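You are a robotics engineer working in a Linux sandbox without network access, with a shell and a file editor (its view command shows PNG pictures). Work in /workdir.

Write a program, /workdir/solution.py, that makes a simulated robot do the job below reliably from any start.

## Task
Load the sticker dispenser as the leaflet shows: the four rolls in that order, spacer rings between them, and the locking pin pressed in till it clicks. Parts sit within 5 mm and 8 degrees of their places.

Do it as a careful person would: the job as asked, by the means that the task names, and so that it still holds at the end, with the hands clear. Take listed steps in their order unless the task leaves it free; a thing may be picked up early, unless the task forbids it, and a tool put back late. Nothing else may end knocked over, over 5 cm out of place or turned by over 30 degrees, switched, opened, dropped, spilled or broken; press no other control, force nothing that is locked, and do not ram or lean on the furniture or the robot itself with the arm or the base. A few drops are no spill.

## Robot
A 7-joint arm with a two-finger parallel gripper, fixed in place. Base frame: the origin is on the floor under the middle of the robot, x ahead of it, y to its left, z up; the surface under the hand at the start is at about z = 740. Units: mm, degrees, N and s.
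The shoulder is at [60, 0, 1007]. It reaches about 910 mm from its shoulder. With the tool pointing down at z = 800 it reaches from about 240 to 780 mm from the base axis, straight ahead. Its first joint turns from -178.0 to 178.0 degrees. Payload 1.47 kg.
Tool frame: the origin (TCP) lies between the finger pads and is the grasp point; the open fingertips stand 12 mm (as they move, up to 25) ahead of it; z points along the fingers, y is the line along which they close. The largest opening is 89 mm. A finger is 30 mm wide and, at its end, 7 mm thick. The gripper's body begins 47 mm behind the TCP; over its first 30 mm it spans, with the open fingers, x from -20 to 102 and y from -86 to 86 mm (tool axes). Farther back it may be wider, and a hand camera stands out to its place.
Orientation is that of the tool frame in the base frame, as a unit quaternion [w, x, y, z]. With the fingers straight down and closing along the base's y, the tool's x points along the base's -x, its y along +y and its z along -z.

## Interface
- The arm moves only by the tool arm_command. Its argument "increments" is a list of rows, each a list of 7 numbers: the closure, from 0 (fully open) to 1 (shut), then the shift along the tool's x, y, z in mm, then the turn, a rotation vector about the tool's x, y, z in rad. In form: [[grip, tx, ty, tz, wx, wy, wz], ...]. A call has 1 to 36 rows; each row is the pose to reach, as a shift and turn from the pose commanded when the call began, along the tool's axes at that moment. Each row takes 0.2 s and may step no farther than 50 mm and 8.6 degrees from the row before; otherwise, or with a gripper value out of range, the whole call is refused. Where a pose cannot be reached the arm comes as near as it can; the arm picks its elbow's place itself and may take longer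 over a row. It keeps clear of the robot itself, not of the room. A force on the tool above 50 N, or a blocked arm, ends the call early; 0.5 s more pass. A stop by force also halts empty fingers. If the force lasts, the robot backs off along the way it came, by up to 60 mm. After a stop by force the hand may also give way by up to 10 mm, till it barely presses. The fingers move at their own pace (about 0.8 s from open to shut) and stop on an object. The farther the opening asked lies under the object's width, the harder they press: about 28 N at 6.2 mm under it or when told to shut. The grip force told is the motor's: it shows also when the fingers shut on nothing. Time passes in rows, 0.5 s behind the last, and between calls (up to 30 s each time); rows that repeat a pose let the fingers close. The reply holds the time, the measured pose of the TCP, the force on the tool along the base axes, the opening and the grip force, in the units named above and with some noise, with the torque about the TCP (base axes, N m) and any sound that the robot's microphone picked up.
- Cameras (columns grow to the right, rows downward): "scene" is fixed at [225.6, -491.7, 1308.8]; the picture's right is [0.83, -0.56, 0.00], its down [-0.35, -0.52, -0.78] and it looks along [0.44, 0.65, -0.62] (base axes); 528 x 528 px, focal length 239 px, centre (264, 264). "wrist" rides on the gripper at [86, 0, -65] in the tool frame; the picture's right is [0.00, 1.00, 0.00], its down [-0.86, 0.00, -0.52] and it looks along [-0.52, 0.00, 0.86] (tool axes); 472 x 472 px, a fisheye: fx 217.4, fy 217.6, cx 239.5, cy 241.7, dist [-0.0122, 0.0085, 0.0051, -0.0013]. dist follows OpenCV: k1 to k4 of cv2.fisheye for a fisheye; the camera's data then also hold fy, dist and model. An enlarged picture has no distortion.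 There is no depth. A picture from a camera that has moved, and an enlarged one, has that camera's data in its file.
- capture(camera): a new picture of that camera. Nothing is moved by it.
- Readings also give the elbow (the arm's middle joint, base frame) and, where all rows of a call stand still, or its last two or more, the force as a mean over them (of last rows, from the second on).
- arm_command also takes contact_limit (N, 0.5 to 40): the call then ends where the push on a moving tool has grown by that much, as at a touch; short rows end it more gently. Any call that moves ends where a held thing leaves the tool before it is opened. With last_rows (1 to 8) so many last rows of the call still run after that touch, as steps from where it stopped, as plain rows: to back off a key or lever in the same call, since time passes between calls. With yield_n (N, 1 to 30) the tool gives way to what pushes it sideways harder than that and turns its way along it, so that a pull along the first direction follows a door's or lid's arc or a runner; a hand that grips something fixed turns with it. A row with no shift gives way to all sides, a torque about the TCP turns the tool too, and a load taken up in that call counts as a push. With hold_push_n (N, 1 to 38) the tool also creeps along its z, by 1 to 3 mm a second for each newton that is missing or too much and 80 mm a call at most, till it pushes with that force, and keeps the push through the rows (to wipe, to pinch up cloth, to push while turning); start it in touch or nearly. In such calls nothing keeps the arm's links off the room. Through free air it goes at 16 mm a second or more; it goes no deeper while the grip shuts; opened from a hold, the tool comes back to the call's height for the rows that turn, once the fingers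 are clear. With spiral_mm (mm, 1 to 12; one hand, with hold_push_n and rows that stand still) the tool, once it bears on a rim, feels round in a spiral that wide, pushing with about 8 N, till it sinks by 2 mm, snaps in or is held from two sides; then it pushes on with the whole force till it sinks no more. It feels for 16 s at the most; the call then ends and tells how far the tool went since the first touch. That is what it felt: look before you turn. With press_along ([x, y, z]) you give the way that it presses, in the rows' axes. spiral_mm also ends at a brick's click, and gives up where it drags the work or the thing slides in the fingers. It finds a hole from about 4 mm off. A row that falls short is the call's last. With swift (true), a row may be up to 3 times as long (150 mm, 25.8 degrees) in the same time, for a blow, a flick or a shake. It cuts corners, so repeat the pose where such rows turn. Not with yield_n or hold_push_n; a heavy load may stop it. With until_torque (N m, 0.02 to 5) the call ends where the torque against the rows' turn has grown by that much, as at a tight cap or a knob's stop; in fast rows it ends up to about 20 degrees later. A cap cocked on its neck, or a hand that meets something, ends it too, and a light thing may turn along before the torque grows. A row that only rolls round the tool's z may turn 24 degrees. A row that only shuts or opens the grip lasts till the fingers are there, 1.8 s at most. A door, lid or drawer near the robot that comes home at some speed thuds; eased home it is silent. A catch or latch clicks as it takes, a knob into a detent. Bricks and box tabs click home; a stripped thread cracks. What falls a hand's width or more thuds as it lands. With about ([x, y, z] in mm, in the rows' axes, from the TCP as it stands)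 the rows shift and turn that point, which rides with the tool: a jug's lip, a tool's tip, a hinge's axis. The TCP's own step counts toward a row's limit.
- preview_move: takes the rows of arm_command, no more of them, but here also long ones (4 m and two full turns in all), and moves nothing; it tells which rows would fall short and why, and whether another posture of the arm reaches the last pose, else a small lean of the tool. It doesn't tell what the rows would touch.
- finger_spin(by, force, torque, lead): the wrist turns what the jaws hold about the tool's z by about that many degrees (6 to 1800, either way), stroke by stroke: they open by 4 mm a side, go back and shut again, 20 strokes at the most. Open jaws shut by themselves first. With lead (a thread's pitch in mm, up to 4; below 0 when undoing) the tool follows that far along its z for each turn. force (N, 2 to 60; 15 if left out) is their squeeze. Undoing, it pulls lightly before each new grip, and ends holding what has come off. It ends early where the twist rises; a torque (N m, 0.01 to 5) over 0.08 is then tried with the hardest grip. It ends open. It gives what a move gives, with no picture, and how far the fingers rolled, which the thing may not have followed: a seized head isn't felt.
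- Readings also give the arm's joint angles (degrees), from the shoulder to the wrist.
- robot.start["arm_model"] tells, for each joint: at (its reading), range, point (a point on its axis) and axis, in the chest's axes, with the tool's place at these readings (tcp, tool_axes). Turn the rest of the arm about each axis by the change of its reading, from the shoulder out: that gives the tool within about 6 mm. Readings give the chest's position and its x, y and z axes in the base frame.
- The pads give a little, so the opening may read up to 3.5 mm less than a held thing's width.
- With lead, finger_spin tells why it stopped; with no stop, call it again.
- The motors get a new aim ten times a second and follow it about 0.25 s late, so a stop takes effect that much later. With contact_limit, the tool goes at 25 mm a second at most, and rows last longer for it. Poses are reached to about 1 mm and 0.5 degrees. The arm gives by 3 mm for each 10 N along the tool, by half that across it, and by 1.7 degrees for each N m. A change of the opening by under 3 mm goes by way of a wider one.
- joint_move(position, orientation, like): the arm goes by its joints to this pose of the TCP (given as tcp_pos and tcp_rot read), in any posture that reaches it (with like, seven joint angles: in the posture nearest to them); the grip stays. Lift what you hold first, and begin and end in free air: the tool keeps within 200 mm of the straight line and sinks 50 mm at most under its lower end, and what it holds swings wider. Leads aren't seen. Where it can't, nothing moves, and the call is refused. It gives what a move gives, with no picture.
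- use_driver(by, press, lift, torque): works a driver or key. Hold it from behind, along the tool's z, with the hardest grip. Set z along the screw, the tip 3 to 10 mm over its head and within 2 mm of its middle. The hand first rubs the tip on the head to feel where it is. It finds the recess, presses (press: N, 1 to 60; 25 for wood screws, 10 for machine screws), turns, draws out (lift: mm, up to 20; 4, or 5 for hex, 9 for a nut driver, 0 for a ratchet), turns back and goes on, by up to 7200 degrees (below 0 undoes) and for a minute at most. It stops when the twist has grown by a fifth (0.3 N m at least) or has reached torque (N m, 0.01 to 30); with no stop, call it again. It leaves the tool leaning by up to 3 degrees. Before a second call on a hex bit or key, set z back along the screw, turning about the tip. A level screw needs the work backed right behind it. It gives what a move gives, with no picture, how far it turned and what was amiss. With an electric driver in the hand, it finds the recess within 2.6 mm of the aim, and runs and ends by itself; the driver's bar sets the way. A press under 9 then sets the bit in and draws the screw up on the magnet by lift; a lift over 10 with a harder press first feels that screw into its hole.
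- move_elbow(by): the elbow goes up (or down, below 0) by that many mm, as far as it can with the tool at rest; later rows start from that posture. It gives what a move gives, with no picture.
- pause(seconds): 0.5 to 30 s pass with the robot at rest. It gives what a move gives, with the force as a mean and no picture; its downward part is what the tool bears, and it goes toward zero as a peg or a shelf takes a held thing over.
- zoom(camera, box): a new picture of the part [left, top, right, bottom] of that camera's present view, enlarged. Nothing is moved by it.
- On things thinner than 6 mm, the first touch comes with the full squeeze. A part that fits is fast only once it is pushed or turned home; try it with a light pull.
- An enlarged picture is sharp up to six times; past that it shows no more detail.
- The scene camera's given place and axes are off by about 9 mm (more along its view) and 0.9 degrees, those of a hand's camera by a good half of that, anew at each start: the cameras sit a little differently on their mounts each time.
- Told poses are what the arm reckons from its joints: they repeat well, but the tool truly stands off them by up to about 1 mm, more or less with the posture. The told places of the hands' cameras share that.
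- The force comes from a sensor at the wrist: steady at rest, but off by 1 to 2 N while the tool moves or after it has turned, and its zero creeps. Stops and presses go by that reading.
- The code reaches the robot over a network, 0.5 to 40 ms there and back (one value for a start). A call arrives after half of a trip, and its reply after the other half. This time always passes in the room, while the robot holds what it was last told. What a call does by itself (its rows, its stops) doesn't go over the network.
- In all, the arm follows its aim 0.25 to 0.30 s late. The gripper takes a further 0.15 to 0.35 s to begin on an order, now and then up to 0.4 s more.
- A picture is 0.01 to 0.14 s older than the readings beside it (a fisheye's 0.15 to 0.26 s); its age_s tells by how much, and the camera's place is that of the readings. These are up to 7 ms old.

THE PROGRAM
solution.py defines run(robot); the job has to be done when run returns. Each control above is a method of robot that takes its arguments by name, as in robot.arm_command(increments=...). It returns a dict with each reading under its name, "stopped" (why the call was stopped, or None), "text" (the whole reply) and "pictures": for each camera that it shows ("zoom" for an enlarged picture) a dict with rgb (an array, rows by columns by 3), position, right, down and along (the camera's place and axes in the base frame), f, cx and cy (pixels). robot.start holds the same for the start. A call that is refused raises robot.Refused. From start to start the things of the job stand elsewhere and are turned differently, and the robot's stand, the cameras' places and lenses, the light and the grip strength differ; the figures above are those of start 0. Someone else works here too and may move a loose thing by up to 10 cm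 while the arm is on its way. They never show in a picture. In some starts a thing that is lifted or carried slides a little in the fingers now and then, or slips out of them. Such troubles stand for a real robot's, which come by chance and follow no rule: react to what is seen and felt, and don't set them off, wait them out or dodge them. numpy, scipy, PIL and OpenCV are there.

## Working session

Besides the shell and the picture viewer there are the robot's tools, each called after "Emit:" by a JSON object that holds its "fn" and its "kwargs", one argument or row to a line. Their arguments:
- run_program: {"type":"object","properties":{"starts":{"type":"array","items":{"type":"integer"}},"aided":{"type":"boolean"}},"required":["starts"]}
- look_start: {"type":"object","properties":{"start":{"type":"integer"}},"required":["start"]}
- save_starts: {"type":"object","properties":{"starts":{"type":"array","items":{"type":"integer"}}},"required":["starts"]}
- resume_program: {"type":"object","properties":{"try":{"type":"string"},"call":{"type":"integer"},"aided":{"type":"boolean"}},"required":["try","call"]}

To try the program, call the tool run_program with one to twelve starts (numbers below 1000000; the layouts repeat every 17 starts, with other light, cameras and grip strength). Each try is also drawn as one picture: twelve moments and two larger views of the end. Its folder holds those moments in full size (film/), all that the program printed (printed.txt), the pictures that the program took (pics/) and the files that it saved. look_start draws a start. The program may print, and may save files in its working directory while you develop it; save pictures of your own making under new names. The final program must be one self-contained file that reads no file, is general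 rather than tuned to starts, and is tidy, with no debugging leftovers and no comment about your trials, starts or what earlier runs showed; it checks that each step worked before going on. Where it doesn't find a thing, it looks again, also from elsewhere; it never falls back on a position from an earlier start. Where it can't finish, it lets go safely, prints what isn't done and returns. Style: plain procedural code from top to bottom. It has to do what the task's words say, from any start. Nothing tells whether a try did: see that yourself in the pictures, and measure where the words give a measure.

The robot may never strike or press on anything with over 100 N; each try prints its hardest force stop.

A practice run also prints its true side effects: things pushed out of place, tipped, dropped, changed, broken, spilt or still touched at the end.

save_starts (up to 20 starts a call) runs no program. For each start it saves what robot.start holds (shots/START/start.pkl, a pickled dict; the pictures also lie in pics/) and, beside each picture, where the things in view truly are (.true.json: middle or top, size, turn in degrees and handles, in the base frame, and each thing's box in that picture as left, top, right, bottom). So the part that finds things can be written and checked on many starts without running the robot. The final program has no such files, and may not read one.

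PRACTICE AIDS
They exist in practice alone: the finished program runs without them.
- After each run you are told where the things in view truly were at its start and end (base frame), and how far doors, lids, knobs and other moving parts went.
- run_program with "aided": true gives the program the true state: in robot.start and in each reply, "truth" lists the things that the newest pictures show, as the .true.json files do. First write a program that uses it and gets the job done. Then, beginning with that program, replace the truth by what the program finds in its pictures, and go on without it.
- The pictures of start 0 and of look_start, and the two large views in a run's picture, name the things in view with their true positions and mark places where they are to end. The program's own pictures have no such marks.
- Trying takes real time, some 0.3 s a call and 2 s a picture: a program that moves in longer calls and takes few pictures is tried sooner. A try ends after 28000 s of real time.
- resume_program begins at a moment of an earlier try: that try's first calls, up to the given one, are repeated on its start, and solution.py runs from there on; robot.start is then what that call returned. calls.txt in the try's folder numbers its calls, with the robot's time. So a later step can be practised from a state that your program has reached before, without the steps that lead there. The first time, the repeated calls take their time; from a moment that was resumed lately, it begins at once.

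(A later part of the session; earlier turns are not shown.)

```bash
cd /workdir && sed -n 1,420p solution.py
```

```text
"""Load the sticker dispenser: rolls and spacer rings in the leaflet's order, then the locking pin.

Everything is found with the wrist camera, by fitting the known shapes to its pictures.
Lengths are in mm, angles in degrees, poses are 4 x 4 matrices in the base frame.
"""
from functools import cache
from itertools import islice, permutations, product

import cv2
import numpy as np
from scipy.spatial import ConvexHull
from scipy.spatial.transform import Rotation

X, Y, Z = np.eye(3)
ROLLS = ("red", "green", "blue", "yellow")

# The arm.
SHOULDER = np.array([60.0, 0.0, 1007.0])
UPPER_ARM, FOREARM, FOREARM_BEND, WRIST_OFFSET, WRIST_LENGTH = 297.7, 351.2, 12.75, 76.0, 247.0
FULL_OPENING = 88.8
TRAVEL_HEIGHT, CARRY_HEIGHT = 160.0, 120.0  # of the TCP over the table; the lower one with a disc
# The dispenser: origin under the middle of its plate, x along the rod to its tip.
PLATE = np.array([119.6, 54.6, 12.6])  # half its length, half its width, its height
ROD_HEIGHT, ROD_RADIUS = 75.0, 12.0
ROD_ROOT, ROD_HOLE, ROD_TIP = -102.0, 42.1, 58.1
# The pin: origin in the middle of its head, x along it to its tip.
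HEAD_HALF, HEAD_RADIUS, PIN_COLLAR, PIN_TIP = 8.2, 8.7, 28.3, 55.2
PIN_START, PIN_HOME = 14.0, PIN_TIP - PIN_COLLAR  # how deep it goes in freely, and when it is home
# The leaflet: origin in the middle of its lower edge, x to the reader's right, y away from the reader.
SHEET_UP = np.array([0.0, np.sin(np.radians(25)), np.cos(np.radians(25))])
# The places on which the table is mapped.
GRID_STEP = 5.0
GRID = np.stack(np.meshgrid(np.arange(-300, 1100, GRID_STEP), np.arange(-1000, 1000, GRID_STEP), [0.0]), -1)[:, :, 0]

arm = {}    # the robot, its last readings and the pose last commanded
world = {}  # what has been found out so far


class Trouble(Exception):
    """A step went wrong and may be tried again."""


class Lost(Exception):
    """The job cannot be finished."""


# ---------------------------------------------------------------- poses

def unit(v):
    return v / np.linalg.norm(v, axis=-1, keepdims=True)


def heading(angle):
    return np.array([np.cos(np.radians(angle)), np.sin(np.radians(angle)), 0.0])


def bearing(v):
    return np.degrees(np.arctan2(v[1], v[0]))


def wrap(angle):
    return (angle + 180) % 360 - 180


def turn(degrees):
    """The rotation for a rotation vector given in degrees."""
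    return Rotation.from_rotvec(degrees, degrees=True).as_matrix()


def turn_of(rotation):
    return Rotation.from_matrix(rotation).as_rotvec(degrees=True)


def angle_between(a, b):
    return np.degrees(np.arccos(np.clip(unit(a) @ unit(b), -1, 1)))


def turn_onto(a, b):
    """The shortest rotation that takes direction a to direction b."""
    axis = np.cross(a, b)
    return turn(axis / (np.linalg.norm(axis) + 1e-12) * angle_between(a, b))


def frame(rotation=np.eye(3), place=(0, 0, 0)):
    pose = np.eye(4)
    pose[:3, :3], pose[:3, 3] = rotation, place
    return pose


def along(axis, place):
    """A pose whose x runs along the axis and whose y is level."""
    return frame(turn(Z * bearing(axis)) @ turn(Y * (angle_between(axis, Z) - 90)), place)


def shifted(pose, by):
    return frame(pose[:3, :3], pose[:3, 3] + by)


def apply(pose, points):
    return np.asarray(points, float) @ pose[:3, :3].T + pose[:3, 3]


def inverse(pose):
    return frame(pose[:3, :3].T, -pose[:3, 3] @ pose[:3, :3])


def distance(a, b):
    return np.linalg.norm(a[:3, 3] - b[:3, 3])


# ---------------------------------------------------------------- shapes, made of convex solids

def box(xs, ys, zs):
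    return np.array(list(product(xs, ys, zs)), float)


def lathe(profile, height=0.0, sides=40):
    """The corners of a body turned about x, from pairs of x and radius."""
    angles = np.arange(sides) * 2 * np.pi / sides
    return np.array([[x, r * np.cos(a), height + r * np.sin(a)] for x, r in profile for a in angles])


def curve(points, normals):
    """A closed line on a surface, as edge samples: point, direction and the normals on its two sides."""
    directions = unit(np.roll(points, -1, 0) - np.roll(points, 1, 0))
    normals = np.broadcast_to(normals, points.shape)
    return np.stack([points, directions, normals, normals], 1)


def make_shape(solids, curves=(), spacing=4.0):
    """Faces and edge samples of a thing, from pairs of corner points and colour."""
    faces, edges, colours = [], [], []
    for corners, colour in solids:
        hull = ConvexHull(corners)
        faces.append(np.unique(hull.equations.round(5), axis=0))
        for i, k in product(range(len(hull.simplices)), range(3)):
            j = hull.neighbors[i, k]
            first, second = hull.equations[i, :3], hull.equations[j, :3]
            if j > i and first @ second < 0.99999:
                a, b = corners[np.delete(hull.simplices[i], k)]
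                count = max(1, round(np.linalg.norm(b - a) / spacing))
                edges += [[a + (b - a) * (s + 0.5) / count, unit(b - a), first, second] for s in range(count)]
                colours += [colour] * count
    for samples in curves:
        edges += list(samples)
        colours += [""] * len(samples)
    points = np.vstack([np.array(edges)[:, 0]] + [corners for corners, _ in solids])
    bounds = np.array([[corners.min(0), corners.max(0)] for corners, _ in solids])
    return {"faces": faces, "edges": np.array(edges), "colours": np.array(colours), "points": points,
            "bounds": bounds, "size": np.linalg.norm(points, axis=1).max() + 15}


def disc_shape(radius, half, bore, colour):
    bores = [curve(lathe([(side * half, bore)], sides=28), side * X) for side in (-1, 1)]
    shape = make_shape([(lathe([(-half, radius), (half, radius)], sides=48), colour)], bores, 3.0)
    return shape | {"radius": radius, "half": half}


def dispenser_shape(*load):
    corner = [(12.7 + 20 * np.cos(a), 88.5 + 20 * np.sin(a)) for a in np.radians(np.arange(10, 91, 20))]
    upright = np.array([[x, side * y, z] for x in (ROD_ROOT - 9.5, ROD_ROOT) for side in (-1, 1)
                        for y, z in corner + [(44.6, 12)]])
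    rod = lathe([(ROD_ROOT, ROD_RADIUS), (ROD_TIP - 5, ROD_RADIUS), (ROD_TIP, 7.8)], ROD_HEIGHT, 32)
    rim = np.array([3.05 * heading(a) for a in range(0, 360, 15)])
    rim[:, 2] = np.sqrt(ROD_RADIUS ** 2 - rim[:, 1] ** 2)
    hole = curve(rim + [ROD_HOLE, 0, ROD_HEIGHT], unit(rim * [0, 1, 1]))
    plate = box((-1, 1), (-1, 1), (0.12, 1)) * PLATE
    return make_shape([(plate, "grey"), (upright, "grey"), (rod, ""), *load], [hole])


def leaflet_shape():
    def patch(left, right, low, high, front):
        return np.array([x * X + v * SHEET_UP + y * Y for x, v, y in box((left, right), (low, high), (front, 0.5))])
    return make_shape([(patch(-210, 210, 0, 292, 0), "white"), (patch(56, 196, 14.5, 80, -0.1), "dark")], spacing=10)


def cradle_shape(half, rails_end, *extras):
    rails = [box((5 - half, rails_end), (13 * side, 26 * side), (8, 13)) for side in (-1, 1)]
    return make_shape([(part, "wood") for part in (box((-half, half), (-40, 40), (1, 8)), *rails, *extras)])


def pin_shape():
    head = lathe([(-HEAD_HALF, 7.6), (1.4 - HEAD_HALF, HEAD_RADIUS), (HEAD_HALF, HEAD_RADIUS)], sides=24)
    collar = lathe([(HEAD_HALF, 4.8), (PIN_COLLAR, 4.8)], sides=20)
    shaft = lathe([(PIN_COLLAR, 3.0), (PIN_TIP - 2.1, 3.0), (PIN_TIP, 1.75)], sides=16)
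    shape = make_shape([(head, "black"), (collar, "steel"), (shaft, "steel")], spacing=1.5)
    return shape | {"radius": HEAD_RADIUS, "half": HEAD_HALF}


def tip_reach(opening):
    """How far the fingertips stand ahead of the TCP: they swing on links."""
    return np.sqrt(55 ** 2 - (opening / 2 - 8.9) ** 2) - 30


def hand_corners(opening):
    """The hand's solids in the tool frame: the fingers first, the camera last."""
    tip, inner = tip_reach(opening), opening / 2
    knuckle = min(inner + 52, 86)
    finger = [np.vstack([box((-15, 15), (inner, inner + 7), (tip - 41, tip - 3)),
                         box((-12, 12), (inner, inner + 7), (tip,))]),
              box((-11, 11), (inner + 7, inner + 14), (tip - 45, tip - 10)),
              np.array([[x, y, z] for x in (-13, 13) for y, z in [(inner + 3, tip - 41), (inner + 19, tip - 40),
                        (knuckle, tip - 66), (knuckle, tip - 80), (12, -50)]])]
    body = np.vstack([box((-25, 25), (-53, 53), (-47,)), box((-40, 40), (-57, 57), (-150, -290))])
    return (finger + [part * [1, -1, 1] for part in finger]
            + [body, box((-55, -28), (-16, 16), (-120, -76)), box((62, 104), (-22, 22), (-95, -47))])


@cache
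def hand_shape(opening):
    return make_shape([(corners, "") for corners in hand_corners(opening)], spacing=5)


def fingertip_shape():
    """The ends of the open fingers, without the margin that the hand's solids have."""
    shape = make_shape([(corners - 1.3 * Z, "") for corners in hand_corners(FULL_OPENING)[0:4:3]], spacing=1.5)
    ends = shape["edges"][:, 0, 2] > tip_reach(FULL_OPENING) - 29
    return shape | {"edges": shape["edges"][ends], "colours": shape["colours"][ends]}


def kind_of(name):
    return name.split()[0]


def shape_of(name):
    return SHAPES[kind_of(name)]


def gap(shape, pose, other, other_pose, least):
    """About how far two things are apart, if that is under the least gap so far; below 0 they overlap."""
    relative = inverse(other_pose) @ pose
    for mover, at, thing in (shape, relative, other), (other, inverse(relative), shape):
        points, (lows, highs) = at[:3, :3] @ mover["points"].T + at[:3, 3:], thing["bounds"].transpose(1, 0, 2)
        for k in np.flatnonzero(np.maximum(lows - points.max(1), points.min(1) - highs).max(1) < least):
            outside, planes = np.maximum(lows[k, :, None] - points, points - highs[k, :, None]).max(0), thing["faces"][k]
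            heights = (planes[:, :3] @ points[:, outside < least] + planes[:, 3:]).max(0)
            least = np.maximum(heights, outside[outside < least]).min(initial=least)
    return least


def placed(faces, pose):
    """The solids' faces, moved to a pose."""
    return [planes @ inverse(pose) for planes in faces]


SHAPES = {colour: disc_shape(27.0, 11.9, 13.3, colour) for colour in ROLLS} | {
    "ring": disc_shape(28.85, 5.95, 14.0, "white"), "dispenser": dispenser_shape(), "leaflet": leaflet_shape(),
    "cradle": cradle_shape(145, 104, box((112, 142), (-15, 15), (8, 38))), "tray": cradle_shape(80, 75),
    "pin": pin_shape(), "fingertips": fingertip_shape()}


# ---------------------------------------------------------------- pictures

def camera_pose(picture):
    axes = np.column_stack([picture["right"], picture["down"], picture["along"]])
    return frame(Rotation.from_matrix(axes).as_matrix(), picture["position"])


def make_view(picture, opening):
    """A wrist picture with its lens, the tool's pose, and the hand as something that hides things."""
    tool = camera_pose(picture) @ inverse(world["told mount"])
    hand = [ConvexHull(corners).equations for corners in hand_corners(opening)[:-2]]
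    lens = {key: picture[key] for key in ("f", "fy", "cx", "cy", "dist") if key in picture}
    image = cv2.GaussianBlur(picture["rgb"].astype(np.float32), (0, 0), 0.9)
    return lens | {"tool": tool, "hand": placed(hand, tool), "image": image, "layers": {}}


def camera_of(view):
    return view["tool"] @ world["mount"]


def project(view, points, camera=None):
    local = apply(inverse(camera_of(view) if camera is None else camera), points)
    if view.get("dist") is None:
        flat = local[..., :2] / np.maximum(local[..., 2:], 1e-3)
    else:
        off_axis = np.linalg.norm(local[..., :2], axis=-1, keepdims=True) + 1e-9
        angle = np.arctan2(off_axis, local[..., 2:])
        bent = angle * (1 + sum(k * angle ** (2 * i + 2) for i, k in enumerate(view["dist"])))
        flat = local[..., :2] / off_axis * np.where(angle < 1.5, bent, 9)
    return flat * [view["f"], view.get("fy", view["f"])] + [view["cx"] - 0.5, view["cy"] - 0.5]


def in_picture(view, pixels):
    inside = ((pixels > 2) & (pixels < np.array(view["image"].shape[1::-1]) - 3)).all(-1)
    if view.get("dist") is not None:
        inside &= np.linalg.norm(pixels - [view["cx"], view["cy"]], axis=-1) < 1.06 * view["f"]
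    return inside


def pixels_per_mm(view, point):
    return view["f"] / np.linalg.norm(point - camera_of(view)[:3, 3])


def sample(image, pixels):
    grid = np.clip(pixels, -5, 5000).astype(np.float32).reshape(-1, pixels.shape[-2], 2)
    values = cv2.remap(image, grid, None, cv2.INTER_LINEAR, borderMode=cv2.BORDER_REPLICATE)
    return values.reshape(pixels.shape[:-1] + image.shape[2:])


def tints(colours):
    """Redness, blueness and brightness as logarithms, measured from the table's colour."""
    red, green, blue = np.moveaxis(np.log((colours + 8) / (world["table colour"] + 8)), -1, 0)
    return red - green, blue - green, (red + green + blue) / 3


def learn_table_colour(image):
    """The table's colour stands for the light and the camera's colour cast."""
    colours = image.reshape(-1, 3) + 1
    redness, yellowness = np.log(colours[:, 0] / colours[:, 1]), np.log(colours[:, 1] / colours[:, 2])
    tan = (yellowness > 0.2) & (yellowness < 0.85) & (redness > -0.12) & (redness < 0.3) & (colours[:, 1] > 60)
    world["table colour"] = np.median(colours[tan], 0)


def colour_mask(image, colour):
    """How surely each pixel has the colour, from 0 to 1."""
    red, blue, light = tints(image)
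    margins = {
        "red": [red - 0.26],
        "green": [-0.27 - red, 0.25 - blue],
        "blue": [blue - 0.45, -0.15 - red],
        "yellow": [-0.16 - blue, 0.2 - red],
        "wood": [red - 0.06, 0.24 - red, blue + 0.12, 0.2 - blue],
        "table": [0.06 - abs(red), 0.1 - abs(blue), light + 0.7],
        "white": [blue - 0.12, 0.35 - blue, red + 0.17, 0.04 - red, (light + 0.3) / 3],
        "grey": [blue - 0.2, 0.52 - blue, red + 0.27, -0.02 - red],
        "dark": [blue - 0.1, red + 0.3, 0.05 - red, (-0.35 - light) / 3],
        "steel": [blue - 0.1, 0.5 - blue, red + 0.25, 0.04 - red],
        "black": [blue - 0.08, 0.48 - blue, red + 0.25, 0.04 - red, (-0.3 - light) / 3],
    }[colour]
    return np.clip(np.minimum.reduce(margins) / 0.06 + 0.5, 0, 1).astype(np.float32)


def layer(view, colour, blur=0.0):
    """A colour's mask, or without a colour the picture itself, blurred by about that many pixels."""
    key = colour, round(2 * np.log2(blur + 0.5))
    if key not in view["layers"]:
        plain = colour_mask(view["image"], colour) if colour else view["image"]
        view["layers"][key] = cv2.GaussianBlur(plain, (0, 0), 2 ** (key[1] / 2))
    return view["layers"][key]


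def hidden(points, eye, solids, skin=0.4):
    """Which points lie behind one of the solids, seen from the eye."""
    behind = np.zeros(len(points), bool)
    for planes in solids:
        height = points @ planes[:, :3].T + planes[:, 3] + skin
        rise = (eye - points) @ planes[:, :3].T + 1e-9
        crossing = -height / rise
        behind |= np.where(rise < 0, crossing, 0).max(1, initial=0) < np.where(rise > 0, crossing, 1).min(1, initial=1)
    return behind


def outline(shape, pose, view, others, most=500):
    """The shape's edges that the view should show.

    Gives their points, the directions across them (outward at a silhouette), the colours inside the
    silhouettes, and the share of the edges that is in plain view.
    """
    eye = camera_of(view)[:3, 3]
    own_eye = apply(inverse(pose), eye)
    points, directions, first, second = np.moveaxis(shape["edges"], 1, 0)
    sight = unit(own_eye - points)
    a, b, bend = (first * sight).sum(1), (second * sight).sum(1), (first * second).sum(1)
    silhouette = a * b < 0
    chosen = np.flatnonzero(silhouette | ((np.minimum(a, b) > 0.25) & ((bend < 0.85) | (bend > 0.99999))))
    chosen = chosen[np.unique(np.linspace(0, len(chosen) - 1, most).astype(int))]
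    chosen = chosen[~hidden(points[chosen], own_eye, shape["faces"])]
    across = unit(np.cross(directions[chosen], sight[chosen]) + 1e-9)
    across *= np.where((across * (first + second)[chosen]).sum(1) < 0, -1, 1)[:, None]
    points = apply(pose, points[chosen])
    seen = in_picture(view, project(view, points)) & ~hidden(points, eye, view["hand"] + list(others), -0.7)
    colours = np.where(silhouette[chosen], shape["colours"][chosen], "")
    return points[seen], across[seen] @ pose[:3, :3].T, colours[seen], seen.sum() / max(len(seen), 1)


def rate(shape, pose, shifts, views, blur, others):
    """For each shift of the pose: how well do colour borders and edges follow the shape's outline?"""
    scores = np.zeros(len(shifts))
    for view in views:
        points, across, colours, share = outline(shape, pose, view, others, 120)
        if len(points) < 8:
            continue
        pixels = 0.6 * blur * pixels_per_mm(view, pose[:3, 3])
        inner, outer = (project(view, points + side * blur * across + shifts[:, None]) for side in (-1, 1))
        image = layer(view, "", pixels)
        fits = 0.4 * np.minimum(np.linalg.norm(sample(image, inner) - sample(image, outer), axis=-1) / 40, 1)
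        for colour in set(colours) - {""}:
            mask, these = layer(view, colour, pixels), colours == colour
            fits[:, these] += sample(mask, inner[:, these]) - sample(mask, outer[:, these])
        scores += (fits * in_picture(view, outer)).mean(1) * min(1, share / 0.6)
    return scores / len(views)


def sweep(shape, poses, spans, step, views, others=(), keep=3):
    """Try each pose on a grid of shifts along the span vectors; give the best few."""
    ticks = [np.linspace(-1, 1, 2 * int(np.ceil(np.linalg.norm(span) / step)) + 1) for span in spans]
    shifts = np.array(list(product(*ticks))) @ np.array(spans, float)
    rated = []
    for pose in poses:
        scores = rate(shape, pose, shifts, views, step, others)
        rated.append((scores.max(), shifted(pose, shifts[scores.argmax()])))
    return sorted(rated, key=lambda entry: -entry[0])[:keep]


def find_edges(view, points, across, colours, reach):
    """The picture's edge next to each point, within a reach in mm: pixel, normal, strength, offset."""
    pixels = project(view, points)
    normals = unit(project(view, points + 0.1 * across) - pixels)
    width = max(2.0, reach * pixels_per_mm(view, points.mean(0)))
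    steps = np.arange(-np.ceil(width) - 1.5, np.ceil(width) + 2, 0.5)
    lines = pixels[:, None] + steps[:, None] * normals[:, None]
    profile = sum(sample(view["image"], lines + k * normals[:, None, ::-1] * [1, -1]) for k in (-2, 0, 2)) / 3
    slope = np.linalg.norm(profile[:, 4:] - profile[:, :-4], axis=2) / 2
    before, middle, after, steps = slope[:, :-2], slope[:, 1:-1], slope[:, 2:], steps[3:-3]
    merit = np.where((middle >= before) & (middle > after), middle ** 0.7 * np.exp(-(steps / width) ** 2), 0)
    for colour in set(colours) - {""}:
        these = colours == colour
        inner, outer = (sample(layer(view, colour), lines[these, 3:-3] + k * normals[these, None]) for k in (-3, 3))
        merit[these] *= 0.25 + np.clip(inner - outer, -0.2, 1)
```

```bash
cd /workdir && cp solution.py dev/solution_040.py && rm -rf dev/src_040 && cp -r src dev/src_040 && sed -n 420,800p solution.py
```

```text
        merit[these] *= 0.25 + np.clip(inner - outer, -0.2, 1)
    best = np.arange(len(points)), merit.argmax(1)
    vertex = (before[best] - after[best]) / (2 * (before[best] - 2 * middle[best] + after[best]) - 1e-6)
    offsets = steps[best[1]] + 0.5 * np.clip(vertex, -0.5, 0.5)
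    strength = np.clip((middle[best] - 1) / 4, 0, 1) * (merit[best] > 0)
    return pixels + offsets[:, None] * normals, normals, strength, offsets


def support(shape, pose, views, others=(), enough=0.6):
    """The share of the shape's expected edges that the pictures do show, from 0 to 1.

    A view counts for less where not enough of the shape is in plain view.
    """
    shares = []
    for view in views:
        points, across, colours, share = outline(shape, pose, view, others)
        if len(points) >= 8:
            _, _, strength, offsets = find_edges(view, points, across, colours, 1.0)
            tolerance = max(1.0, 0.6 * pixels_per_mm(view, points.mean(0)))
            shares.append(np.mean(strength * (abs(offsets) < tolerance)) * min(1, share / enough))
    return sum(shares) / len(views)


def refine(shape, pose, views, reaches, leeway, others=(), axes=np.eye(3), calibrate=False):
    """Pull the shape onto the pictures' edges, looking for them ever nearer.

    leeway is how unsure the pose is: shifts along the axes and turns about them.
    With calibrate, the camera's place on the hand is fitted along with it.
    """
    leeway = np.array(list(leeway) + ([6, 6, 6, 0.8, 0.8, 0.8] if calibrate else [0] * 6), float)
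    free, change, mount = np.flatnonzero(leeway), np.zeros(12), world["mount"]

    def poses(values):
        return (frame(turn(axes @ values[3:6]) @ pose[:3, :3], pose[:3, 3] + axes @ values[:3]),
                mount @ frame(turn(values[9:]), values[6:9]))

    def errors(values, matches):
        thing, camera = poses(values)
        return np.concatenate([((project(view, apply(thing, own), view["tool"] @ camera) - goal) * normals).sum(1)
                               for view, own, goal, normals in matches])

    for reach in reaches:
        thing, matches, weights, widths = poses(change)[0], [], [], []
        for view in views:
            points, across, colours, _ = outline(shape, thing, view, others)
            if len(points) >= 8:
                goal, normals, strength, _ = find_edges(view, points, across, colours, reach)
                scale = pixels_per_mm(view, points.mean(0))
                matches.append((view, apply(inverse(thing), points), goal, normals))
                weights += list(strength / max(1.5, 0.5 * scale) ** 2)
                widths += [0.4 * max(2.0, reach * scale)] * len(points)
        if not matches:
            break
        now = errors(change, matches)
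        slopes = np.column_stack([(errors(change + 0.01 * np.eye(12)[k], matches) - now) / 0.01 for k in free])
        step = np.zeros(len(free))
        for _ in range(5):
            trust = np.array(weights) / (1 + ((now + slopes @ step) / widths) ** 2) ** 2
            step = -np.linalg.solve(slopes.T @ (slopes * trust[:, None]) + np.diag(leeway[free] ** -2),
                                    slopes.T @ (trust * now) + change[free] / leeway[free] ** 2)
        change[free] += step
        world["mount"] = poses(change)[1]
    return poses(change)[0]


def best_fit(shape, guesses, views, reaches, leeway, others=(), axes=np.eye(3), enough=0.6):
    """Refine each guess; give the best support and its pose."""
    fits = [refine(shape, guess, views, reaches, leeway, others, axes) for guess in guesses]
    return max(((support(shape, fit, views, others, enough), fit) for fit in fits), key=lambda entry: entry[0])


# ---------------------------------------------------------------- searching the table

def solids_of(*names):
    """The solids of those things whose places are known, as they stand in the room."""
    return [solid for name in names if name in world["places"]
            for solid in placed(shape_of(name)["faces"], world["places"][name])]


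def others_than(*names):
    return {name: pose for name, pose in world["places"].items() if name not in names}


def plan(views, colour, height, others=()):
    """A colour's mask as a map of the places at a height over the table, each from its nearest views.

    What is seen against one of the other things, or is hidden by it, is left out.
    """
    points = GRID + Z * (world["table"] + height)
    total, weights = 0, 1e-6
    for view in views:
        pixels, eye = project(view, points), camera_of(view)[:3, 3]
        seen = in_picture(view, pixels) & (np.linalg.norm(points - eye, axis=-1) < 900)
        feet = eye + (points[seen] - eye) * (eye[2] - world["table"]) / (eye[2] - points[0, 0, 2])
        seen[seen] = ~hidden(feet, eye, view["hand"] + list(others), -4)
        weight = seen * (400 / np.linalg.norm(points - eye, axis=-1)) ** 8
        total, weights = total + weight * sample(layer(view, colour), pixels), weights + weight
    return (total / weights).astype(np.float32)


def map_table(views):
    """Mark on the map the table top, fading toward its rim, and how much bare table lies round each place.

    Also mark the risk if a disc falls there: it may bounce off an edge, most of all a rail, and roll away for good.
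    """
    patch = cv2.morphologyEx((plan(views, "table", 0) > 0.5).astype(np.uint8), cv2.MORPH_OPEN, np.ones((5, 5)))
    border = max(cv2.findContours(patch, cv2.RETR_EXTERNAL, cv2.CHAIN_APPROX_SIMPLE)[0], key=cv2.contourArea)
    top = cv2.fillConvexPoly(np.zeros_like(patch), cv2.convexHull(border), 1)
    to_rim, world["room"] = (cv2.distanceTransform(mask, cv2.DIST_L2, 3) * GRID_STEP for mask in (top, patch & top))
    world["table top"] = (to_rim / 40 - 0.75).clip(0, 1)
    leeway = np.clip(870 - np.linalg.norm((GRID - SHOULDER)[..., :2], axis=-1), 0, to_rim)
    rails = cv2.GaussianBlur(cv2.dilate(plan(views, "wood", 8), np.ones((7, 7))), (0, 0), 2)
    world["risk"] = 0.2 + 0.6 * (1.5 - world["room"] / 30).clip(0, 1) + rails + 5 * np.exp(-leeway / 55)


def peaks(chart, size, count):
    """The places of the map's highest bumps of about that size."""
    chart, places = cv2.GaussianBlur(chart, (0, 0), size / 2 / GRID_STEP), []
    while len(places) < count and chart.max() > 0.08:
        places.append(GRID[np.unravel_index(chart.argmax(), chart.shape)] + Z * world["table"])
        chart[np.linalg.norm(GRID[..., :2] - places[-1][:2], axis=-1) < 1.5 * size] = 0
    return places


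def nearest_views(views, place, count):
    showing = [view for view in views if in_picture(view, project(view, place))]
    return sorted(showing or views, key=lambda view: -pixels_per_mm(view, place))[:count]


def settle_upright(shape, guesses, views, span, others=()):
    """Close in on a thing that stands on the table, from rough guesses; give its support and pose."""
    rough = sweep(shape, guesses, [span * X, span * Y], span / 5, views, others)
    turned = [pose @ frame(turn(Z * angle)) for _, pose in rough for angle in (-6, -3, 0, 3, 6)]
    fine = sweep(shape, turned, [span / 4 * X, span / 4 * Y], 3, views, others)
    return best_fit(shape, [pose for _, pose in fine], views, (8, 5, 3, 2), (10, 10, 3, 0, 0, 5), others)


def search_leaflet(views):
    """The leaflet is the large white thing that stands on the table and faces the robot."""
    fits = []
    for seed in peaks(plan(views, "white", 20) * world["table top"], 100, 2):
        guesses = [frame(turn(Z * (bearing(seed) - 90 + angle)), seed) for angle in range(-50, 51, 10)]
        near = nearest_views(views, seed, 2)
        rough = sweep(SHAPES["leaflet"], guesses, [210 * X, 210 * Y], 18, near)
        pose = settle_upright(SHAPES["leaflet"], [pose for _, pose in rough], near, 40)[1]
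        slid = sweep(SHAPES["leaflet"], [pose], [300 * pose[:3, 0]], 4, near)[0][1]
        fits.append(settle_upright(SHAPES["leaflet"], [slid], near, 20))
    return max(fits, key=lambda fit: fit[0], default=(0, None))


def search_dispenser(views):
    """The dispenser is the large grey thing; what is already on its rod counts as part of it."""
    load = [(shape_of(name)["points"] + [x, 0, ROD_HEIGHT], shape_of(name)["colours"][0])
            for name, x in world["loaded"].items()]
    shape, others, fits = dispenser_shape(*load), solids_of("leaflet"), []
    for seed in peaks(plan(views, "grey", 25, others) * world["table top"], 80, 2):
        guesses = [frame(turn(Z * angle), seed) for angle in range(0, 360, 15)]
        near = nearest_views(views, seed, 2)
        pose = settle_upright(shape, guesses, near, 45, others)[1]
        slid = sweep(shape, [pose], [80 * pose[:3, 0]], 3, near, others)[0][1]
        fits.append(best_fit(shape, [pose, slid], near, (8, 5, 3, 2), (10, 10, 3, 0, 0, 5), others))
    return max(fits, key=lambda fit: fit[0], default=(0, None))


def fit_disc(kind, place, span, views, others, tilts=(0, 90)):
    """Find a disc within a span round a place, on the table, a cradle or the plate; give its support and pose.

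    tilts are the slopes of its axis to be tried: 0 on its rim, 90 on a face.
    """
    beside_plate = (abs(apply(inverse(world["places"]["dispenser"]), place)) - PLATE)[:2].max()
    grounds = [5] * int(beside_plate > -span) + [PLATE[2]] * int(beside_plate < span)
    shape, rough = SHAPES[kind], []
    for ground, tilt in product(grounds, tilts):
        height = ground + shape["radius"] * np.cos(np.radians(tilt)) + shape["half"] * np.sin(np.radians(tilt))
        angles = {0: range(0, 180, 12), 90: (0,)}.get(tilt, range(0, 360, 20))
        middle = [place[0], place[1], world["table"] + height]
        guesses = [frame(turn(Z * angle) @ turn(-Y * tilt), middle) for angle in angles]
        rough += sweep(shape, guesses, [span * X, span * Y], 3.5, views, others, 2 if tilt else 3)
    guesses = [pose for _, pose in sorted(rough, key=lambda entry: -entry[0])[:7]]
    return best_fit(shape, guesses, views, (5, 4, 3, 2, 1.5, 1), (5, 5, 5, 6, 6, 6), others)


def search_discs(kind, views):
    """The likely poses of discs of a kind that are not yet on the rod, the likeliest first."""
    shape, others = SHAPES[kind], solids_of("leaflet", "dispenser", *world["loaded"])
    tall = solids_of("leaflet", *world["loaded"]) + solids_of("dispenser")[1:]
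    chart = np.maximum(*(plan(views, shape["colours"][0], height, tall) for height in (15, 40)))
    found = []
    for seed in peaks(chart * np.sqrt(world["table top"]), 24, 9 if kind == "ring" else 3):
        near = nearest_views(views, seed, 2)
        pose = fit_disc(kind, seed, 24, near, others)[1]
        score = rate(shape, pose, np.zeros((1, 3)), near, 3, others)[0]
        if all(distance(pose, other) > 15 for _, other in found):
            found.append((score, pose))
    return sorted(found, key=lambda entry: -entry[0])


def turn_core_forward(pose, views, others):
    """Point a roll's x out of the face that shows its cardboard core; the other face is plain."""
    circle = lathe([(0, 1)], sides=24)
    evidence = 0.0
    for view, side in product(views, (-1, 1)):
        eye = camera_of(view)[:3, 3]
        facing = side * pose[:3, 0] @ unit(eye - apply(pose, side * 12 * X))
        core, rest = (apply(pose, side * 12 * X + radius * circle) for radius in (14.7, 20))
        seen = in_picture(view, project(view, core)) & ~hidden(core, eye, view["hand"] + others)
        if facing > 0.15 and seen.sum() > 5:
            inner, outer = (np.array(tints(sample(view["image"], project(view, ring[seen])))) for ring in (core, rest))
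            evidence += side * facing * (np.median(np.linalg.norm((inner - outer)[:2], axis=0)) - 0.1)
    return pose if evidence >= 0 else pose @ frame(turn(Z * 180))


def slide_cradle(name, pose, span, views, others):
    """Settle where a cradle ends and which way round it stands; give its support and pose."""
    both = [pose, pose @ frame(turn(Z * 180))]
    guesses = [guess for _, guess in sweep(SHAPES[name], both, [span * pose[:3, 0], 4 * pose[:3, 1]], 3, views, others)]
    return best_fit(SHAPES[name], guesses, views, (5, 4, 3, 2, 1.5), (6, 6, 0.5, 0, 0, 2), others)


def place_cradles(views):
    """Note where the wooden things stand: the rolls' long cradle and the rings' short tray."""
    world["places"] = others_than("cradle", "tray")
    others = solids_of(*world["places"])
    wood = plan(views, "wood", 8, others) * world["table top"]
    patches = cv2.morphologyEx((wood > 0.4).astype(np.uint8), cv2.MORPH_CLOSE, np.ones((7, 7)))
    borders = sorted(cv2.findContours(patches, cv2.RETR_EXTERNAL, cv2.CHAIN_APPROX_NONE)[0], key=cv2.contourArea)
    boxes = sorted(map(cv2.minAreaRect, borders[-2:]), key=lambda entry: -max(entry[1]))
    for name, (middle, (length, width), angle) in zip(("cradle", "tray"), boxes):
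        seed = GRID[0, 0] + [middle[0] * GRID_STEP, middle[1] * GRID_STEP, world["table"]]
        guesses = [frame(turn(Z * (angle + 90 * (length < width) + more)), seed) for more in range(-12, 13, 6)]
        near = nearest_views(views, seed, 2)
        share, pose = slide_cradle(name, settle_upright(SHAPES[name], guesses, near, 30, others)[1], 60, near, others)
        if share > 0.25:
            world["places"][name] = pose


def search_pin(views):
    """The places of small black spots with table or wood all round them, the clearest first."""
    others, charts = solids_of("leaflet", "dispenser", *world["loaded"]), []
    for height in 12, 35, 58:
        around = cv2.GaussianBlur(plan(views, "table", height) + plan(views, "wood", height), (0, 0), 25 / GRID_STEP)
        charts.append(3 * plan(views, "black", height, others) * around.clip(0, 1) ** 3)
    return peaks(np.maximum.reduce(charts) * np.sqrt(world["table top"]), 20, 4)


def locate_head(place, span, heights, views):
    """The point within a span round a place at which the pictures agree on a dark, colourless spot."""
    ticks, votes = np.arange(-span, span + 1, span / 20), []
    points = box(place[0] + ticks, place[1] + ticks, [0]) + np.outer(world["table"] + heights, Z)[:, None]
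    for view in views:
        scale, pixels = pixels_per_mm(view, place), project(view, points)
        dark = -tints(view["image"])[2].astype(np.float32)
        spot = cv2.GaussianBlur(dark, (0, 0), 6 * scale) - cv2.GaussianBlur(dark, (0, 0), 16 * scale)
        votes.append(sample(spot * layer(view, "steel", 6 * scale), pixels) * in_picture(view, pixels))
    agreed = np.sqrt(np.clip(votes, 0, None)).sum(0)
    return points[np.unravel_index(agreed.argmax(), agreed.shape)]


def fit_pin(place, span, views, others):
    """Find the pin within a span round a place, standing on its tip or lying; give its support and pose."""
    high, low = (locate_head(place, span, heights, views) for heights in (np.arange(46, 70, 2), np.arange(8, 34, 2)))
    lying = [along(heading(angle) + rise * Z, low) for angle in range(0, 360, 6) for rise in (-0.3, -0.1, 0.1, 0.3)
             if low[2] + PIN_TIP * rise > world["table"] - 6]
    fits = []
    for guesses, leeway in ([along(-Z, high)], (3, 3, 3, 1, 1, 0)), (lying, (3, 3, 3, 5, 5, 5)):
        rough = sweep(SHAPES["pin"], guesses, [2 * X, 2 * Y, 4 * Z], 2, views, others, 4)
        fits.append(best_fit(SHAPES["pin"], [pose for _, pose in rough], views, (4, 3, 2, 1.5, 1, 1), leeway, others))
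    return max(fits, key=lambda fit: fit[0])


def read_order(leaflet, view):
    """The rolls' colours in the leaflet's view from above, from the upright on, and how clear they are."""
    shares = {}
    for slot, colour in product(range(4), ROLLS):
        patch = [(74.5 + 21.7 * slot + x) * X + v * SHEET_UP for x, v in product((-3, 0, 3), range(38, 59, 4))]
        shares[slot, colour] = sample(layer(view, colour), project(view, apply(leaflet, patch))).mean()
    order = max(permutations(ROLLS), key=lambda order: sum(shares[entry] for entry in enumerate(order)))
    return order, min(shares[entry] for entry in enumerate(order))


# ---------------------------------------------------------------- moving

def note(reply):
    """Keep the readings of a reply, and the commanded pose in step with them."""
    w, x, y, z = reply["tcp_rot"]
    arm["tool"] = frame(Rotation.from_quat([x, y, z, w]).as_matrix(), reply["tcp_pos"])
    arm.update(opening=reply["grip_width"], force=np.array(reply["wrist_force"]), joints=reply["joint angles"])
    arm["clicked"] = arm.get("clicked") or "snap" in str(reply.get("heard"))
    arm.setdefault("aim", arm["tool"])
    return reply


def between(a, b, share):
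    return frame(turn(share * turn_of(b[:3, :3] @ a[:3, :3].T)) @ a[:3, :3], a[:3, 3] + share * (b - a)[:3, 3])


def angle_apart(a, b):
    return np.linalg.norm(turn_of(a[:3, :3].T @ b[:3, :3]))


def apart(a, b):
    """How far two poses are apart; a degree counts as 2 mm."""
    return max(distance(a, b), 2 * angle_apart(a, b))


def line(start, goal, step):
    count = max(1, int(np.ceil(max(distance(start, goal) / step, angle_apart(start, goal) / 8.1))))
    return [between(start, goal, (k + 1) / count) for k in range(count)]


def send(poses, opening=None, **options):
    """Run through the poses; give the reason if the arm did not get to the last."""
    if opening is not None:
        arm["grip"] = float(np.clip(1 - opening / FULL_OPENING, 0, 1))
    for first in range(0, len(poses), 36):
        start, chunk = arm["aim"], poses[first:first + 36]
        steps = [inverse(start) @ pose for pose in chunk]
        rows = [[arm["grip"], *step[:3, 3].tolist(), *np.radians(turn_of(step[:3, :3])).tolist()] for step in steps]
        stopped = note(arm["robot"].arm_command(increments=rows, **options))["stopped"]
        arm["aim"] = chunk[-1]
        short = apart(arm["aim"], arm["tool"]) > 4 and first + 36 >= len(poses)
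        if stopped or short and np.linalg.norm(arm["force"]) < 4:
            way = [pose for a, b in zip([start] + chunk, chunk) for pose in line(a, b, 0.25)]
            nearest = min(way, key=lambda pose: distance(pose, arm["tool"]))
            arm["aim"] = nearest if apart(nearest, arm["tool"]) < 2 else arm["tool"]
        if arm["held"] and (arm["opening"] < arm["least opening"] or "left the tool" in str(stopped)):
            name, arm["held"] = arm["held"][0], None
            raise Trouble(f"the part '{name}' has slipped out of the fingers")
        if stopped or short:
            return stopped or "the arm fell short"
    return None


def rest(poses):
    """Run through the poses in free air and come to rest."""
    stopped = send(poses + poses[-1:] * 2)
    if stopped and apart(arm["tool"], poses[-1]) < 15:
        stopped = send(poses[-1:] * 4)
    if stopped:
        raise Trouble(f"a move ended early ({stopped})")
    arm["aim"] = between(arm["aim"], arm["tool"], 0.3)


def move(goal, step=20):
    rest(line(arm["aim"], goal, step))


def feel(goal, limit, step=5.0, tries=2):
    """Go straight to the goal, but end at a touch that is felt on each try; tell whether the goal was reached."""
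    return any(not send(line(arm["aim"], goal, step), contact_limit=limit) for _ in range(tries))


def set_opening(opening):
    send([arm["aim"]], opening)


def posture(pose):
    """With the elbow up: the wrist's distance from the shoulder, and the angles of the last two joints."""
    ahead = pose[:3, 2]
    flange = forearm = pose[:3, 3] - WRIST_LENGTH * ahead - SHOULDER
    for _ in range(4):
        offset = unit(forearm - (forearm @ ahead) * ahead)
        wrist = flange - WRIST_OFFSET * offset
        stretch = np.linalg.norm(wrist)
        corner = (FOREARM ** 2 + stretch ** 2 - UPPER_ARM ** 2) / (2 * FOREARM * stretch)
        forearm = turn(unit(np.cross(Z, wrist)) * (np.degrees(np.arccos(min(corner, 1))) + FOREARM_BEND)) @ wrist
    bend = angle_between(forearm, ahead) * np.sign(np.cross(forearm, ahead) @ np.cross(Z, wrist))
    return stretch, bend, np.degrees(np.arctan2(-offset @ pose[:3, 1], offset @ pose[:3, 0]))


def reachable(pose, spare=6):
    """Can the arm take the pose with something to spare, in mm of stretch and half as many degrees?"""
    stretch, bend, roll = posture(pose)
    return 240 < stretch < UPPER_ARM + FOREARM - 8 - spare and 7 + spare / 2 < bend < 165 and abs(roll) < 166 - spare / 2


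def room_for(shape, pose, places):
    """About how near a shape comes to the table and to the things at these places, up to 30 mm."""
    least = min(30.0, (shape["points"] @ pose[2, :3]).min() + pose[2, 3] - world["table"])
    for name, place in places.items():
        if distance(pose, place) < shape["size"] + shape_of(name)["size"]:
```

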